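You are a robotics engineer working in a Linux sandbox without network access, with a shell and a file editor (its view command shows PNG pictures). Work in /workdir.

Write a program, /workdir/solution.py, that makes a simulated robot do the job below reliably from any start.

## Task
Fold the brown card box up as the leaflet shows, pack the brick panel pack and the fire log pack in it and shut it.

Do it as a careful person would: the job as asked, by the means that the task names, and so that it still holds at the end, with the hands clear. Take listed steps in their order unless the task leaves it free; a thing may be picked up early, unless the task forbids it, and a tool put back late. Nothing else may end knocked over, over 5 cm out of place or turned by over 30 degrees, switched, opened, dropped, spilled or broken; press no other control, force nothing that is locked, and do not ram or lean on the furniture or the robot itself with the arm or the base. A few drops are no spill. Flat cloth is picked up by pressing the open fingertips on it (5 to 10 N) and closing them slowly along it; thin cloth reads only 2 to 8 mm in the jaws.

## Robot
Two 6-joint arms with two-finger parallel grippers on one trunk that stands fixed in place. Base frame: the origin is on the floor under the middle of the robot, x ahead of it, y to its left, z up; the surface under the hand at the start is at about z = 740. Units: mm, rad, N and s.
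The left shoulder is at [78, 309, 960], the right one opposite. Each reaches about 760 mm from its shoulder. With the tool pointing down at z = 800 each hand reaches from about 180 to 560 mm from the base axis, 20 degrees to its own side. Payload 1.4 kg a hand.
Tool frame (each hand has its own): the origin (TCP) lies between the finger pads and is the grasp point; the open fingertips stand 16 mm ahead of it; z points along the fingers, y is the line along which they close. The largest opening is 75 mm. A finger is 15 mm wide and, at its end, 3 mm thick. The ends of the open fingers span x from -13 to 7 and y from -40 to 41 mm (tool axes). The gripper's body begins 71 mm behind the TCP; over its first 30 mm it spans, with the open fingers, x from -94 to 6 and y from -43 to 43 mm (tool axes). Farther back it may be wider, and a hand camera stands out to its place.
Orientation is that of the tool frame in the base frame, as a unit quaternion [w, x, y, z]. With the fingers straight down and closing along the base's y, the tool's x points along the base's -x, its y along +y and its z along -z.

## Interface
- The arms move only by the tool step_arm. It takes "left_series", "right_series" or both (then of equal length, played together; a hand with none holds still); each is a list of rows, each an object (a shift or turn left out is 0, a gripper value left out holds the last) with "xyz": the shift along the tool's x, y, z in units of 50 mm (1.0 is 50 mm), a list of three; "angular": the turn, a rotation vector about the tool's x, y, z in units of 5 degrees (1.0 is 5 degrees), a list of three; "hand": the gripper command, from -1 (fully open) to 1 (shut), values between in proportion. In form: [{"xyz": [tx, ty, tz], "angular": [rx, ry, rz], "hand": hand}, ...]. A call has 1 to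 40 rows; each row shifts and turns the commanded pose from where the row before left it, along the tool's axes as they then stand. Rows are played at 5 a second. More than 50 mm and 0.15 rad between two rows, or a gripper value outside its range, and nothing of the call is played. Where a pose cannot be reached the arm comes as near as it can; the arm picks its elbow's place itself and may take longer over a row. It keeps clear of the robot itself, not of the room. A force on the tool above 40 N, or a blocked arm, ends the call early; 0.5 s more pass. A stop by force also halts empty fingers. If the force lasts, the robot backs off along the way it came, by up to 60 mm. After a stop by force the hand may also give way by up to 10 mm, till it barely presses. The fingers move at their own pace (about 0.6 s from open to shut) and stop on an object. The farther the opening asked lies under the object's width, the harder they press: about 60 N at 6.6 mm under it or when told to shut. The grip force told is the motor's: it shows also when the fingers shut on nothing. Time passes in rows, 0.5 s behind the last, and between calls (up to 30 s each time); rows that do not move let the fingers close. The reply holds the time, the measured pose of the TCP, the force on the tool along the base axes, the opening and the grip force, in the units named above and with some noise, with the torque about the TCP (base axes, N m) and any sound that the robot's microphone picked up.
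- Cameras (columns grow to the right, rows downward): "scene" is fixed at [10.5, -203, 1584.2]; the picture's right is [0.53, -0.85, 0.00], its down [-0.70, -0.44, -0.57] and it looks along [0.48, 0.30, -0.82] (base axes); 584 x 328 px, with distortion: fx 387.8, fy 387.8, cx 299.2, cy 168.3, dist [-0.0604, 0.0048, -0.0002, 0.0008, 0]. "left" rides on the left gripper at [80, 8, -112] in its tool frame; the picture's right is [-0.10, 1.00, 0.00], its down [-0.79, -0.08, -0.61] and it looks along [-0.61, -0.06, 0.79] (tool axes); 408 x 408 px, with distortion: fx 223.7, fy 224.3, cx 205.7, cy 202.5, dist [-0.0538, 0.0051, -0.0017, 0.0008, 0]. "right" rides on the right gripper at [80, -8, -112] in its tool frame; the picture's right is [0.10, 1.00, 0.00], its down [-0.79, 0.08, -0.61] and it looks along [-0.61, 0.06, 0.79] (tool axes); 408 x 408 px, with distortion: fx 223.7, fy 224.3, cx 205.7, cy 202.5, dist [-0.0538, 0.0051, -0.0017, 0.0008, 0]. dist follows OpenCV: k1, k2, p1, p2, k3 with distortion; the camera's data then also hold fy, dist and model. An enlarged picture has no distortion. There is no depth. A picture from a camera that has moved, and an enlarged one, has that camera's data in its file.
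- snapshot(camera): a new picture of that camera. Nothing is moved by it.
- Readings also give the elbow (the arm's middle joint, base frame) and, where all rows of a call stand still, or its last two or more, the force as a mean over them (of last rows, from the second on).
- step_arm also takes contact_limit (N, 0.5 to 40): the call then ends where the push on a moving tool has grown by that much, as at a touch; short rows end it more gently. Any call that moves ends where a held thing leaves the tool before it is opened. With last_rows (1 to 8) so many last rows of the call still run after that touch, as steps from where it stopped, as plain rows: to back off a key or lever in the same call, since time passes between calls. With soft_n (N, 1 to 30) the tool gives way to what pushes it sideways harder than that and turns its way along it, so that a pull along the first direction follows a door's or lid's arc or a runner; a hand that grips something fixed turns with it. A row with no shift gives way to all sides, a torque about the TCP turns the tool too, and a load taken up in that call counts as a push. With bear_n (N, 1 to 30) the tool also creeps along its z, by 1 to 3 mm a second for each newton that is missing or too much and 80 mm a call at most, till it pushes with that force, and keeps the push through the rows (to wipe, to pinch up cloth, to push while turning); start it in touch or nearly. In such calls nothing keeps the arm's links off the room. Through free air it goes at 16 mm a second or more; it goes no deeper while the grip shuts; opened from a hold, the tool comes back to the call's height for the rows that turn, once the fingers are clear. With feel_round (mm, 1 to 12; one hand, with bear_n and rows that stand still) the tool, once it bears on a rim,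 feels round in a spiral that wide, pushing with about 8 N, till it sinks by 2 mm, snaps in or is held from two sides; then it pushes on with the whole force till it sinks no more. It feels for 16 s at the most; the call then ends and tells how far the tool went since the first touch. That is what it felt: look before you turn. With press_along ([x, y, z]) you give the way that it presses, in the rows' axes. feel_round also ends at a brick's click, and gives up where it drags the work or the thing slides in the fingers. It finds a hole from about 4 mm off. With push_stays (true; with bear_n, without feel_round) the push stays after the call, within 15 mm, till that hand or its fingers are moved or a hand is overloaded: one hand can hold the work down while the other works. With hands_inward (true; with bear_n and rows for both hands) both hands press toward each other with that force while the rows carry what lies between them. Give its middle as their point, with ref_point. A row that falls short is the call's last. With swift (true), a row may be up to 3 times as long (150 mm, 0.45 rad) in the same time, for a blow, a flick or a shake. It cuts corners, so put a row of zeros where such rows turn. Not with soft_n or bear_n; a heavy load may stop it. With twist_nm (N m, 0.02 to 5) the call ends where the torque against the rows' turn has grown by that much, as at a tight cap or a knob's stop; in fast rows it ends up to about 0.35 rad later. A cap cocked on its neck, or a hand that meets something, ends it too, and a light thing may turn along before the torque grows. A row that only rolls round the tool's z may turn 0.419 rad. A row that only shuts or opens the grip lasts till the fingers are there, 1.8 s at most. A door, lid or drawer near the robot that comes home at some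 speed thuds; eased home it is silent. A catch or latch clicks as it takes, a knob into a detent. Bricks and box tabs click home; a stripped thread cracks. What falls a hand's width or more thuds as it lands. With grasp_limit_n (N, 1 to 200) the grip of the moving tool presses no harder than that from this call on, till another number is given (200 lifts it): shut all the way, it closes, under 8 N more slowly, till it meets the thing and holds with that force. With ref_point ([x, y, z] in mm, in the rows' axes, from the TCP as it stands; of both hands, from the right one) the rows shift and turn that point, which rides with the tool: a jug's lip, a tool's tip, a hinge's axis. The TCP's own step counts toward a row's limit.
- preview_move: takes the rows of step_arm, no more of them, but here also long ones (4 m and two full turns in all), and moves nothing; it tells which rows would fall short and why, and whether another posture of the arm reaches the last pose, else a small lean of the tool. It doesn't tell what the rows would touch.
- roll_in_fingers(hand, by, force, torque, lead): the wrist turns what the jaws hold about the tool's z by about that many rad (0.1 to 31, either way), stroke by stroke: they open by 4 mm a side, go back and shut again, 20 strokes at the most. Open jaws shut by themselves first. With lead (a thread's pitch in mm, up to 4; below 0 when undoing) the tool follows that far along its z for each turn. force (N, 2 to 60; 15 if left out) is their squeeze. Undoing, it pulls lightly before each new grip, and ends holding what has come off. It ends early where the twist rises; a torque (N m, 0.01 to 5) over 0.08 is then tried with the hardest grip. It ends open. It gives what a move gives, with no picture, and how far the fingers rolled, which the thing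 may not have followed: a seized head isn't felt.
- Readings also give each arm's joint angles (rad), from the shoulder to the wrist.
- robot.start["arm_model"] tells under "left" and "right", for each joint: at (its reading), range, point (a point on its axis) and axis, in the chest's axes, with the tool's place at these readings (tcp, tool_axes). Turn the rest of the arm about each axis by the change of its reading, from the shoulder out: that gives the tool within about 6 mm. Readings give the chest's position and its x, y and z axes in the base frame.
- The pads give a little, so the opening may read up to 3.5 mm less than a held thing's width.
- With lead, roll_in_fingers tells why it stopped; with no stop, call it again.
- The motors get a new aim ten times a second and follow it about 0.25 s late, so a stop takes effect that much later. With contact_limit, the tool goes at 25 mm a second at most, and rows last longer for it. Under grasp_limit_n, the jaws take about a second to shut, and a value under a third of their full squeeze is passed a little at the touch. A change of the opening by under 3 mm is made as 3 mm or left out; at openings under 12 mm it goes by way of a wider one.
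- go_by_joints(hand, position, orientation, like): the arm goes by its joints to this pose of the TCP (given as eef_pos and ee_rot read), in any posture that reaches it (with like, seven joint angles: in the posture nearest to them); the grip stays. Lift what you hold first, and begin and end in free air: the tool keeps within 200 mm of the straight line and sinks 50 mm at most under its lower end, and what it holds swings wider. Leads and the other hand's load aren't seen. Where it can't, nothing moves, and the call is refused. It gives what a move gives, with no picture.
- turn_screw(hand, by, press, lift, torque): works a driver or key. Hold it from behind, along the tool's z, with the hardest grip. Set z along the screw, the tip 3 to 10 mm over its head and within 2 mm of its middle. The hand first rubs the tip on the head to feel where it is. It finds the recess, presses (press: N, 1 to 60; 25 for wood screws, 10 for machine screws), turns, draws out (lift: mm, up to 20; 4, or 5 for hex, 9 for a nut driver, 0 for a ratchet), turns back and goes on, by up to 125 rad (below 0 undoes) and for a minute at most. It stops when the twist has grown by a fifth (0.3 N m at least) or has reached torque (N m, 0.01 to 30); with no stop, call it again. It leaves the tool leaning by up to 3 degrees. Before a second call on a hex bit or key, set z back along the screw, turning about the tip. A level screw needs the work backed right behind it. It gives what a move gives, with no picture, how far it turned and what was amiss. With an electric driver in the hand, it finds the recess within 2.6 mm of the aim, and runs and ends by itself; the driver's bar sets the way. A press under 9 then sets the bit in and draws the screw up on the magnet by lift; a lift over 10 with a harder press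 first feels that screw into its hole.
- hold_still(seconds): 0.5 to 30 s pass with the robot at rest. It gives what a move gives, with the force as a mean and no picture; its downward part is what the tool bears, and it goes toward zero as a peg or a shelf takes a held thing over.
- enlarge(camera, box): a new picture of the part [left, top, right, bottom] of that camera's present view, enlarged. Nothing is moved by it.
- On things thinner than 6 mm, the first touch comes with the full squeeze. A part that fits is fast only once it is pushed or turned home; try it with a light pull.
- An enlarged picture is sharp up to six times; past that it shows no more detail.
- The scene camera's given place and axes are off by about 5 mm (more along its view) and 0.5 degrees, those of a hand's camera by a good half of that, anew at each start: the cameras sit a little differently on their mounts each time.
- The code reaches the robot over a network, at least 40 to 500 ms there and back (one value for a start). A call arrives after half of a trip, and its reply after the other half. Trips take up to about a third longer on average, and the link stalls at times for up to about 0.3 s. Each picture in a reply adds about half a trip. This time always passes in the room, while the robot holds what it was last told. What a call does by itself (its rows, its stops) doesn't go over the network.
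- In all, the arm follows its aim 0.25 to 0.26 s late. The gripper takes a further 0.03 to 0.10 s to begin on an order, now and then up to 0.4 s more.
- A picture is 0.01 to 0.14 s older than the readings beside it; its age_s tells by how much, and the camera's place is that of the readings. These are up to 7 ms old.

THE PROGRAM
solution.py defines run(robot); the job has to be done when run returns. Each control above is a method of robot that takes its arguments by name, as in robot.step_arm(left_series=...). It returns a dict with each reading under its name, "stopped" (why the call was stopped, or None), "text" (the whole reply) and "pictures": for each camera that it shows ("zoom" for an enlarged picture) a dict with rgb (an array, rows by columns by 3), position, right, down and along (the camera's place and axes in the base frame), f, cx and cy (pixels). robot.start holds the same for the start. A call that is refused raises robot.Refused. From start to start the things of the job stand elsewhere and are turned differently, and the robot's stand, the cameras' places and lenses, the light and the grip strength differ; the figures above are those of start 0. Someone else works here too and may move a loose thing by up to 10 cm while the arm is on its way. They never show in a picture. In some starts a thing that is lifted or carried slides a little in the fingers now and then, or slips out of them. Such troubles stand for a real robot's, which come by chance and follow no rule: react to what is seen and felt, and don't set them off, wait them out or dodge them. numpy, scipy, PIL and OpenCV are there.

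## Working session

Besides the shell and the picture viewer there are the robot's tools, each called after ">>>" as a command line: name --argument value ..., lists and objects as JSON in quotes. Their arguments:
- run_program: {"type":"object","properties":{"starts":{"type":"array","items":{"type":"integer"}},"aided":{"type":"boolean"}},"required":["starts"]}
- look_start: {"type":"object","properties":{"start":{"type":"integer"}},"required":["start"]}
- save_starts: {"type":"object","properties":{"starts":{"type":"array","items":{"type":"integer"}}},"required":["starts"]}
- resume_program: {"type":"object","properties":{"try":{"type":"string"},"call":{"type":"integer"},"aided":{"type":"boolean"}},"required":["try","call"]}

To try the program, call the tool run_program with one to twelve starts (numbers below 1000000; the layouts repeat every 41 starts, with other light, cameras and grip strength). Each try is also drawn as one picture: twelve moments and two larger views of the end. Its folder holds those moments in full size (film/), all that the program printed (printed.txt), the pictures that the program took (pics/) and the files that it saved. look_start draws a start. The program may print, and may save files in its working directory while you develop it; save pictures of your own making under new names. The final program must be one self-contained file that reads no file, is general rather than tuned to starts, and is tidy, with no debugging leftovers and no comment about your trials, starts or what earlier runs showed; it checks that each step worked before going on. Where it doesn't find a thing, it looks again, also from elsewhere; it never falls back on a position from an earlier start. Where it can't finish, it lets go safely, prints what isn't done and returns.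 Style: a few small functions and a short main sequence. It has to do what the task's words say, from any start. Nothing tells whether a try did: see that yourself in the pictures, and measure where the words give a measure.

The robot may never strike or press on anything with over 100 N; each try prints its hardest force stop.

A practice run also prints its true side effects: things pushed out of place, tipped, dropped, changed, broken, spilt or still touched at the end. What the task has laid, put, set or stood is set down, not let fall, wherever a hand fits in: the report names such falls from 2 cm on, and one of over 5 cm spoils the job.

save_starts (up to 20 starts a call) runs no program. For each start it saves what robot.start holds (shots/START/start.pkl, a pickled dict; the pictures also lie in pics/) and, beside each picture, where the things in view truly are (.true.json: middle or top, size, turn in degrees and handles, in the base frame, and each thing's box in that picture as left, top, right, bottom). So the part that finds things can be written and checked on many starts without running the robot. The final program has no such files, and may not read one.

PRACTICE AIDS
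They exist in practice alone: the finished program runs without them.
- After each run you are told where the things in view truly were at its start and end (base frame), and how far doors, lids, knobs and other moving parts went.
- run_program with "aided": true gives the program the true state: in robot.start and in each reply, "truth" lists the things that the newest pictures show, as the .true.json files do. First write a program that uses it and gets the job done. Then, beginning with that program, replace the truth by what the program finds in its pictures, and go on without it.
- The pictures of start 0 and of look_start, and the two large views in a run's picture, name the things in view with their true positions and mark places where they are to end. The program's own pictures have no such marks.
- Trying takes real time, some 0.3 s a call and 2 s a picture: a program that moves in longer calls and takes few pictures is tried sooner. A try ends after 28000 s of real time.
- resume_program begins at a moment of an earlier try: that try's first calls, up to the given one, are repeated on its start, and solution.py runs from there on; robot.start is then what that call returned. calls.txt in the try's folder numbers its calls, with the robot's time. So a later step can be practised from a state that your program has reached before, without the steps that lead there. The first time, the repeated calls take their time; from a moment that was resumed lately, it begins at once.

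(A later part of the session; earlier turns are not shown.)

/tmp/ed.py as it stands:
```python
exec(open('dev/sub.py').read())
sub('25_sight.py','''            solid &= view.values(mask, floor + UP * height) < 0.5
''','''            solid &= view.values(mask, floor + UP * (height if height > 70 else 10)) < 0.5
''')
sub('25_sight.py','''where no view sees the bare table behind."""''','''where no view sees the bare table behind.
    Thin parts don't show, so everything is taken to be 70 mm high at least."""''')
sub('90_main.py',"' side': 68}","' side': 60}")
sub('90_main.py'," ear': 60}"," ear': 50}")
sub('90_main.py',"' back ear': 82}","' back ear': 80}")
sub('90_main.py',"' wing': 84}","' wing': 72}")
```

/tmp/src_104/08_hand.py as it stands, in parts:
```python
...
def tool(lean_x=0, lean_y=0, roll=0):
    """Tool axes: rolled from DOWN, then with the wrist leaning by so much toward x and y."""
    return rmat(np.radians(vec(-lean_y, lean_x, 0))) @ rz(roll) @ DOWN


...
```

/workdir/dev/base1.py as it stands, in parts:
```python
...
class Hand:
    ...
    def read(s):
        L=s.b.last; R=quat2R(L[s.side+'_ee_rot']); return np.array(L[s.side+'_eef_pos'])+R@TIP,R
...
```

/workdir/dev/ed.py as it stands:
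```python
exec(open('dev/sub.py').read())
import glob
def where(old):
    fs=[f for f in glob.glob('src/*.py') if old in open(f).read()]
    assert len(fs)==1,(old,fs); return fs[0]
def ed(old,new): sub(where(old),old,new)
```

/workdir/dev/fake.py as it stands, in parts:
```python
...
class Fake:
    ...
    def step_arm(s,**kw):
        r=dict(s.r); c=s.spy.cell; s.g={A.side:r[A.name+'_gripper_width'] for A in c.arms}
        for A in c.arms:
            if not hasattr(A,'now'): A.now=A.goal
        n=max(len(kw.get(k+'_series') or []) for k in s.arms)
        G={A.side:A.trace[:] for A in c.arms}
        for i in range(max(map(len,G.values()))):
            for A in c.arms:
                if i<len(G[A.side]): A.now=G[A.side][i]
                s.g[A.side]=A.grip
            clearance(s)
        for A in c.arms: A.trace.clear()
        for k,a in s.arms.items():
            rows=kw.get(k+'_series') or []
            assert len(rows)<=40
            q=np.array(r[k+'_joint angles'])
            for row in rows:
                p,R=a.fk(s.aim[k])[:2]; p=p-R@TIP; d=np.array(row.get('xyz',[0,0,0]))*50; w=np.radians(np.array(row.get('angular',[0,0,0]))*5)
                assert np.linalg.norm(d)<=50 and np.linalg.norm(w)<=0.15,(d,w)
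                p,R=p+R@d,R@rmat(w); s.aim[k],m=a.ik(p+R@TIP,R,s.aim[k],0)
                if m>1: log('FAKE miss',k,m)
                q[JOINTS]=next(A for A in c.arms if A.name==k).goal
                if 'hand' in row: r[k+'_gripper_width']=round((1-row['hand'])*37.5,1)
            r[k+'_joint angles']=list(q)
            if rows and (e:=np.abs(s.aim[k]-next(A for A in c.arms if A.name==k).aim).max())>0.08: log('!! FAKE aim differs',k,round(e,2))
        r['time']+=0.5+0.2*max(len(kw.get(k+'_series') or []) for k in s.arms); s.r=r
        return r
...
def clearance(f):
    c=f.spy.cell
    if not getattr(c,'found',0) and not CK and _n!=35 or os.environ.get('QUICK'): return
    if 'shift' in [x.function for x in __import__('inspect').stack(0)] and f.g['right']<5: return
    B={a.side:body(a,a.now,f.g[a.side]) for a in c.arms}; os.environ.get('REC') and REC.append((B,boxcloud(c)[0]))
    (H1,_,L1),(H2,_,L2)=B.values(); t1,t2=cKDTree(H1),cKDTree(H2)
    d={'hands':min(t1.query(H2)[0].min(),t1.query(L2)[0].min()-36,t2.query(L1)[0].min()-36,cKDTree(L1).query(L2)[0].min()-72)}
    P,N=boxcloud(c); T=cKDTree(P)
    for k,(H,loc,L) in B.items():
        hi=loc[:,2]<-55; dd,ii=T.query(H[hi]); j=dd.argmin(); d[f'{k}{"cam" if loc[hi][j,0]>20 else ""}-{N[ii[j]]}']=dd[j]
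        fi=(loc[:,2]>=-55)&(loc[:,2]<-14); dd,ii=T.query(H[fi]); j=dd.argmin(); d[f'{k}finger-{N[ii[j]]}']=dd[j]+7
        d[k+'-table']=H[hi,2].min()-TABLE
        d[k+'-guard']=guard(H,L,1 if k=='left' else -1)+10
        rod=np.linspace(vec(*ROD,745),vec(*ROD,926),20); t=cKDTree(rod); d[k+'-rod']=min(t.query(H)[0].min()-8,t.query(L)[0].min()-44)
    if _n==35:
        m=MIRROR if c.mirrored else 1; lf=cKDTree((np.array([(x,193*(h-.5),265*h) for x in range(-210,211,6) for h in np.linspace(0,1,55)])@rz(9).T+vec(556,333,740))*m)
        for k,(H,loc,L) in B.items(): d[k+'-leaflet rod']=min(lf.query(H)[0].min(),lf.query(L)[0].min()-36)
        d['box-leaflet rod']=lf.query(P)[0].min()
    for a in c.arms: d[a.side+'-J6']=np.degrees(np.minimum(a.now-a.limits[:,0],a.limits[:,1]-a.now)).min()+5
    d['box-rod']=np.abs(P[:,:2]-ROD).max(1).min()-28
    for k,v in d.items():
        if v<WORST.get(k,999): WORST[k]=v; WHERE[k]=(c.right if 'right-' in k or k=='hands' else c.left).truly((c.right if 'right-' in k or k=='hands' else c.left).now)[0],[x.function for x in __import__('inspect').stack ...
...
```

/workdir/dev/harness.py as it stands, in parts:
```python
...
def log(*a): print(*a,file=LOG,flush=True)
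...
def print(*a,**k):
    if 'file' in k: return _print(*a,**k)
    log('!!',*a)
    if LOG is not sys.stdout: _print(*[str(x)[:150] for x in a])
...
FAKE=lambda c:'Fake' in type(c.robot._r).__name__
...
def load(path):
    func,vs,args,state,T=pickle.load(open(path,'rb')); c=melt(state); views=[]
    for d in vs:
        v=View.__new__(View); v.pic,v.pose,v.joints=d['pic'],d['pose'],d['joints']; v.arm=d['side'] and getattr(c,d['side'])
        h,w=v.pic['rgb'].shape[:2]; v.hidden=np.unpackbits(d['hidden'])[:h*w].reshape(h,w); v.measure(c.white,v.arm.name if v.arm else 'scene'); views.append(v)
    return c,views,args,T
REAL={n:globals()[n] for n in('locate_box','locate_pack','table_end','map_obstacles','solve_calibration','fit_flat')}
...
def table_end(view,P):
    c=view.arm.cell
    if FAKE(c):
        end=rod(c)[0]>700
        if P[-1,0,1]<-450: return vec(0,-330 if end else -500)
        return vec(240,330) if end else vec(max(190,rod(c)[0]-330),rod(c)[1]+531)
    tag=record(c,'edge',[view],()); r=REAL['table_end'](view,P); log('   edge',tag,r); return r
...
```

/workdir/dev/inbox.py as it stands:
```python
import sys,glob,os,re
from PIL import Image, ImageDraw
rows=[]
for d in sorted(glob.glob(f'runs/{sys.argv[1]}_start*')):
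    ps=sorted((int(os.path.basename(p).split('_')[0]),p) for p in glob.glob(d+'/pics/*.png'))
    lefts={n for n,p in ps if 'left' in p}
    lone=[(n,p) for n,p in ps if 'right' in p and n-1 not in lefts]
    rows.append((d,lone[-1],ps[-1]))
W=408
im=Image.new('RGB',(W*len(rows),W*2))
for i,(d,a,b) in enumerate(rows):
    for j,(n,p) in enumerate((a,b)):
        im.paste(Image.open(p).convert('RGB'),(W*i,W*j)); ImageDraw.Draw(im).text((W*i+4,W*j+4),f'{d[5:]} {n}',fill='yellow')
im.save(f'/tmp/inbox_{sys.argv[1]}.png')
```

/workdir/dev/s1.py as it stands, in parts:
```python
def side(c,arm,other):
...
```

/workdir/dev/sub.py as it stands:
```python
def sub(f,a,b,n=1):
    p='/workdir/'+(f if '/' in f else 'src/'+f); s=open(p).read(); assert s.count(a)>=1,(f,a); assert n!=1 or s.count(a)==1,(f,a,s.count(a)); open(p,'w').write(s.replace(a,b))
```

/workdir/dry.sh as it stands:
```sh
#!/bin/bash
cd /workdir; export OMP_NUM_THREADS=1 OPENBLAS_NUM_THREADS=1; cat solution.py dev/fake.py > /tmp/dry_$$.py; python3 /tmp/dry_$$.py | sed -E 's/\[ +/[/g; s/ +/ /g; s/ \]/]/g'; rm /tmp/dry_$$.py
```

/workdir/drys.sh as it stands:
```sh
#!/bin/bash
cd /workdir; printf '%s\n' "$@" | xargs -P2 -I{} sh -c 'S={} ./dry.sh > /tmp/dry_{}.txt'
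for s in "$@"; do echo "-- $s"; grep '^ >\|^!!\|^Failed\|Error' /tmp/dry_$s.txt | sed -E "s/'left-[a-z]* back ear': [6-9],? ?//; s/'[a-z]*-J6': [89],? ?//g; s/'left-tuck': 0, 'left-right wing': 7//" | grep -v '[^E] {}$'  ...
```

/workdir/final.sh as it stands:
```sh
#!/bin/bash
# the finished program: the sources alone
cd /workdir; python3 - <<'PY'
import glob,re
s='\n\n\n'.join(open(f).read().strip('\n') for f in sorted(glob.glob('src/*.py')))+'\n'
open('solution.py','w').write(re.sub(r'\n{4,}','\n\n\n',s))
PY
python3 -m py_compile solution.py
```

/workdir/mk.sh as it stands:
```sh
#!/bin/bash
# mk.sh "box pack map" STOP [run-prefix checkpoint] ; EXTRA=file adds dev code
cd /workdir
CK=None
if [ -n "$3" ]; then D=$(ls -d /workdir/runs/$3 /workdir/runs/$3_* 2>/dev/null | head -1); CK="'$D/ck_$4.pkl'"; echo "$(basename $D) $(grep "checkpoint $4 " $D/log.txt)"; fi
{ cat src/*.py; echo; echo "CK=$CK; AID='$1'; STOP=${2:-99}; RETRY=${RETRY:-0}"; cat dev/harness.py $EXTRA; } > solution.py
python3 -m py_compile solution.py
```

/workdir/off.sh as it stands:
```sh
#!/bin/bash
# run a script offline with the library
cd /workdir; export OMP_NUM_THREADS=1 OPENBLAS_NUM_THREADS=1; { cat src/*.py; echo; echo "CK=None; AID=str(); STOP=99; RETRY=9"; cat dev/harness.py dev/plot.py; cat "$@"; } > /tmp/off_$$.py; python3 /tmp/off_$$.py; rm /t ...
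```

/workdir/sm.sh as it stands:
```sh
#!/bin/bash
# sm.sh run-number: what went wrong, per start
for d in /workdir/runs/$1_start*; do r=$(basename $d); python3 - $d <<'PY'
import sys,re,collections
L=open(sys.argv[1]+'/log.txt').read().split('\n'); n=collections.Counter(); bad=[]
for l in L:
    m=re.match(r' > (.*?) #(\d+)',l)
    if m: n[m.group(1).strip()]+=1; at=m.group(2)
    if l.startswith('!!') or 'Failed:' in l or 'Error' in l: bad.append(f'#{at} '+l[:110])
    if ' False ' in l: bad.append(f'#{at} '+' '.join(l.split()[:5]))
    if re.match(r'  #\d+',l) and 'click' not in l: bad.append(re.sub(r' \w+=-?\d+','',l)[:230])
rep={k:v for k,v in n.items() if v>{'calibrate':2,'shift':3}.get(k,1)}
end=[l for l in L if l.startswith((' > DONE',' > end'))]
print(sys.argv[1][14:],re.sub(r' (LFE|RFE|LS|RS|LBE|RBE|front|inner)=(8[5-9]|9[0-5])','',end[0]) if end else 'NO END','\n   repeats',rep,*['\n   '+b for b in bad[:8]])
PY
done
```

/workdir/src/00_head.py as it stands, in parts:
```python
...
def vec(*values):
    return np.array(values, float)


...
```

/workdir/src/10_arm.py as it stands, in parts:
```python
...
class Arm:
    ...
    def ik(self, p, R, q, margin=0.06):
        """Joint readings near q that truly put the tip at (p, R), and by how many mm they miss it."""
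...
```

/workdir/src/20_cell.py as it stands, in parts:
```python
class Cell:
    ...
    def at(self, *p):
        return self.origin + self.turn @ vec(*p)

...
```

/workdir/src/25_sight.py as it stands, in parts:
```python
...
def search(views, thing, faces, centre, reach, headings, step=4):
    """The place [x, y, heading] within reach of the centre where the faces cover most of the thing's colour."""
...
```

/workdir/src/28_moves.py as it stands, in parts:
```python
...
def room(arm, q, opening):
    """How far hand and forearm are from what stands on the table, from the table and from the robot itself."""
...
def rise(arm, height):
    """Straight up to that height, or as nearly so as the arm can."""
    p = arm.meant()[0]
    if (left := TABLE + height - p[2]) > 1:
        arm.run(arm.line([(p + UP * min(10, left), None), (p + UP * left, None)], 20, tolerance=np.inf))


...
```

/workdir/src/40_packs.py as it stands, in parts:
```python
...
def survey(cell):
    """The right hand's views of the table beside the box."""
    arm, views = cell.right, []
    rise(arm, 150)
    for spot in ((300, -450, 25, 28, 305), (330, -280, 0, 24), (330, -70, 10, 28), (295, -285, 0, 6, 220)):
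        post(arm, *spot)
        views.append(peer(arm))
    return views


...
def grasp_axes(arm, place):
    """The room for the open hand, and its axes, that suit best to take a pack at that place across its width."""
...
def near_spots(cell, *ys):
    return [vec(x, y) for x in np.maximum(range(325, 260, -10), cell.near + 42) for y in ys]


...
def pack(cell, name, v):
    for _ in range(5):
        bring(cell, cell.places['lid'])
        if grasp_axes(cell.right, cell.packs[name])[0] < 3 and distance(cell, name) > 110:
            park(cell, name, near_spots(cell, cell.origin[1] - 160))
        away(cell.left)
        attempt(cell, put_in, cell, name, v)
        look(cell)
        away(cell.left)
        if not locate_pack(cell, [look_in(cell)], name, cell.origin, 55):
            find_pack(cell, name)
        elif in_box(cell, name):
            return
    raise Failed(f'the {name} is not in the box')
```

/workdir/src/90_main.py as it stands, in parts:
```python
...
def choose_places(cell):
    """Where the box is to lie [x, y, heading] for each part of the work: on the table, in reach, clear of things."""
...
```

```bash
cd /workdir && python3 - <<'E'
exec(open('dev/ed.py').read())
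ed("""    \"\"\"The right hand's views of the table beside the box.\"\"\"
    arm, views = cell.right, []
    rise(arm, 150)
    for spot in ((300, -450, 25, 28, 305), (330, -280, 0, 24), (330, -70, 10, 28), (295, -285, 0, 6, 220)):
""","""    \"\"\"The right hand's views of the table beside the box. At the table's short end, the wall is on that side.\"\"\"
    arm, views = cell.right, []
    outermost = (310, -250, 25, 28) if cell.mirrored else (300, -450, 25, 28, 305)
    rise(arm, 150)
    for spot in (outermost, (330, -280, 0, 24), (330, -70, 10, 28), (295, -285, 0, 6, 220)):
""")
s=open('dev/fake.py').read()
s=s.replace("""        d['box-leaflet rod']=lf.query(P)[0].min()
""","""        d['box-leaflet rod']=lf.query(P)[0].min()
        for k,(H,loc,L) in B.items(): d[k+'-wall rod']=min(470-(H*m)[:,1].max(),470-45-(L*m)[:,1].max())
""")
s=s.replace("""            if rows and (e:=np.abs(s.aim[k]-next(A for A in c.arms if A.name==k).aim).max())>0.08: log('!! FAKE aim differs',k,round(e,2))
""","")
s=s.replace("return vec(0,-330 if end else -500)","return vec(0,-316 if end else -500)").replace("return vec(240,330) if end","return vec(240,314) if end")
open('dev/fake.py','w').write(s)
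E
RETRY=99 ./mk.sh "box pack map" 99; time HD=70 ./drys.sh 35 >/dev/null; grep -n 'wall rod\|leaflet\|DONE\|Failed\|!!' /tmp/dry_35.txt | cut -c1-260 | head -50
```

```text
1:!! The table ends on the right, so the job is done mirrored: left and right are changed over from here on.
4: > survey {'right-leaflet rod': 47} (array([295., -285., 960.]), ['run', 'travel', 'post', 'survey', 'g'])
5: > slide_pack fire log pack {'right-leaflet rod': 47, 'right-J6': 8} (array([295., -285., 960.]), ['run', 'travel', 'post', 'away', 'set_out'])
15: > shift {'box-leaflet rod': 64} (array([310., 320., 1025.]), ['run', 'shift', 'g', 'attempt', 'bring'])
16: > lift front {'right-leaflet rod': 53, 'box-leaflet rod': 64, 'left-right back ear': 8} (array([380.9, -128.3, 743.7]), ['follow', 'touch_edge', 'lift', 'g', 'lift_front']) (array([312.4, 300.3, 1025.]), ['run', 'travel', 'post', 'overview', 'look'])
18: > roll_front {'hands': 26, 'left-right back ear': 8, 'right-leaflet rod': 24} (array([360. , -22.3, 795.4]), ['follow', 'raise_front', 'roll_front', 'g', 'fold_front']) (array([360., -155., 748.]), ['follow', 'raise_front', 'roll_front', 'g', 'fold_front']
32: > slide_pack fire log pack {'hands': 61, 'right-leaflet rod': 67} (array([372. , 180. , 744.2]), ['run', 'travel', 'post', 'overview', 'look']) (array([367.9, -133.4, 757.]), ['slide_pack', 'g', 'attempt', 'park', 'pack'])
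33: > put_in fire log pack {'right-leaflet rod': 39} (array([325. , -130. , 743.5]), ['run', 'move', 'put_in', 'g', 'put_in'])
34: > slide_pack brick panel pack {'right-leaflet rod': 52, 'right-J6': 8} (array([374.2, -149.4, 756.]), ['slide_pack', 'g', 'attempt', 'park', 'pack'])
35: > put_in brick panel pack {'right-leaflet rod': 30} (array([325. , -130. , 748.5]), ['run', 'move', 'put_in', 'g', 'put_in'])
38: > DONE {}
real	7m43.945s
user	7m29.022s
sys	0m0.457s
```

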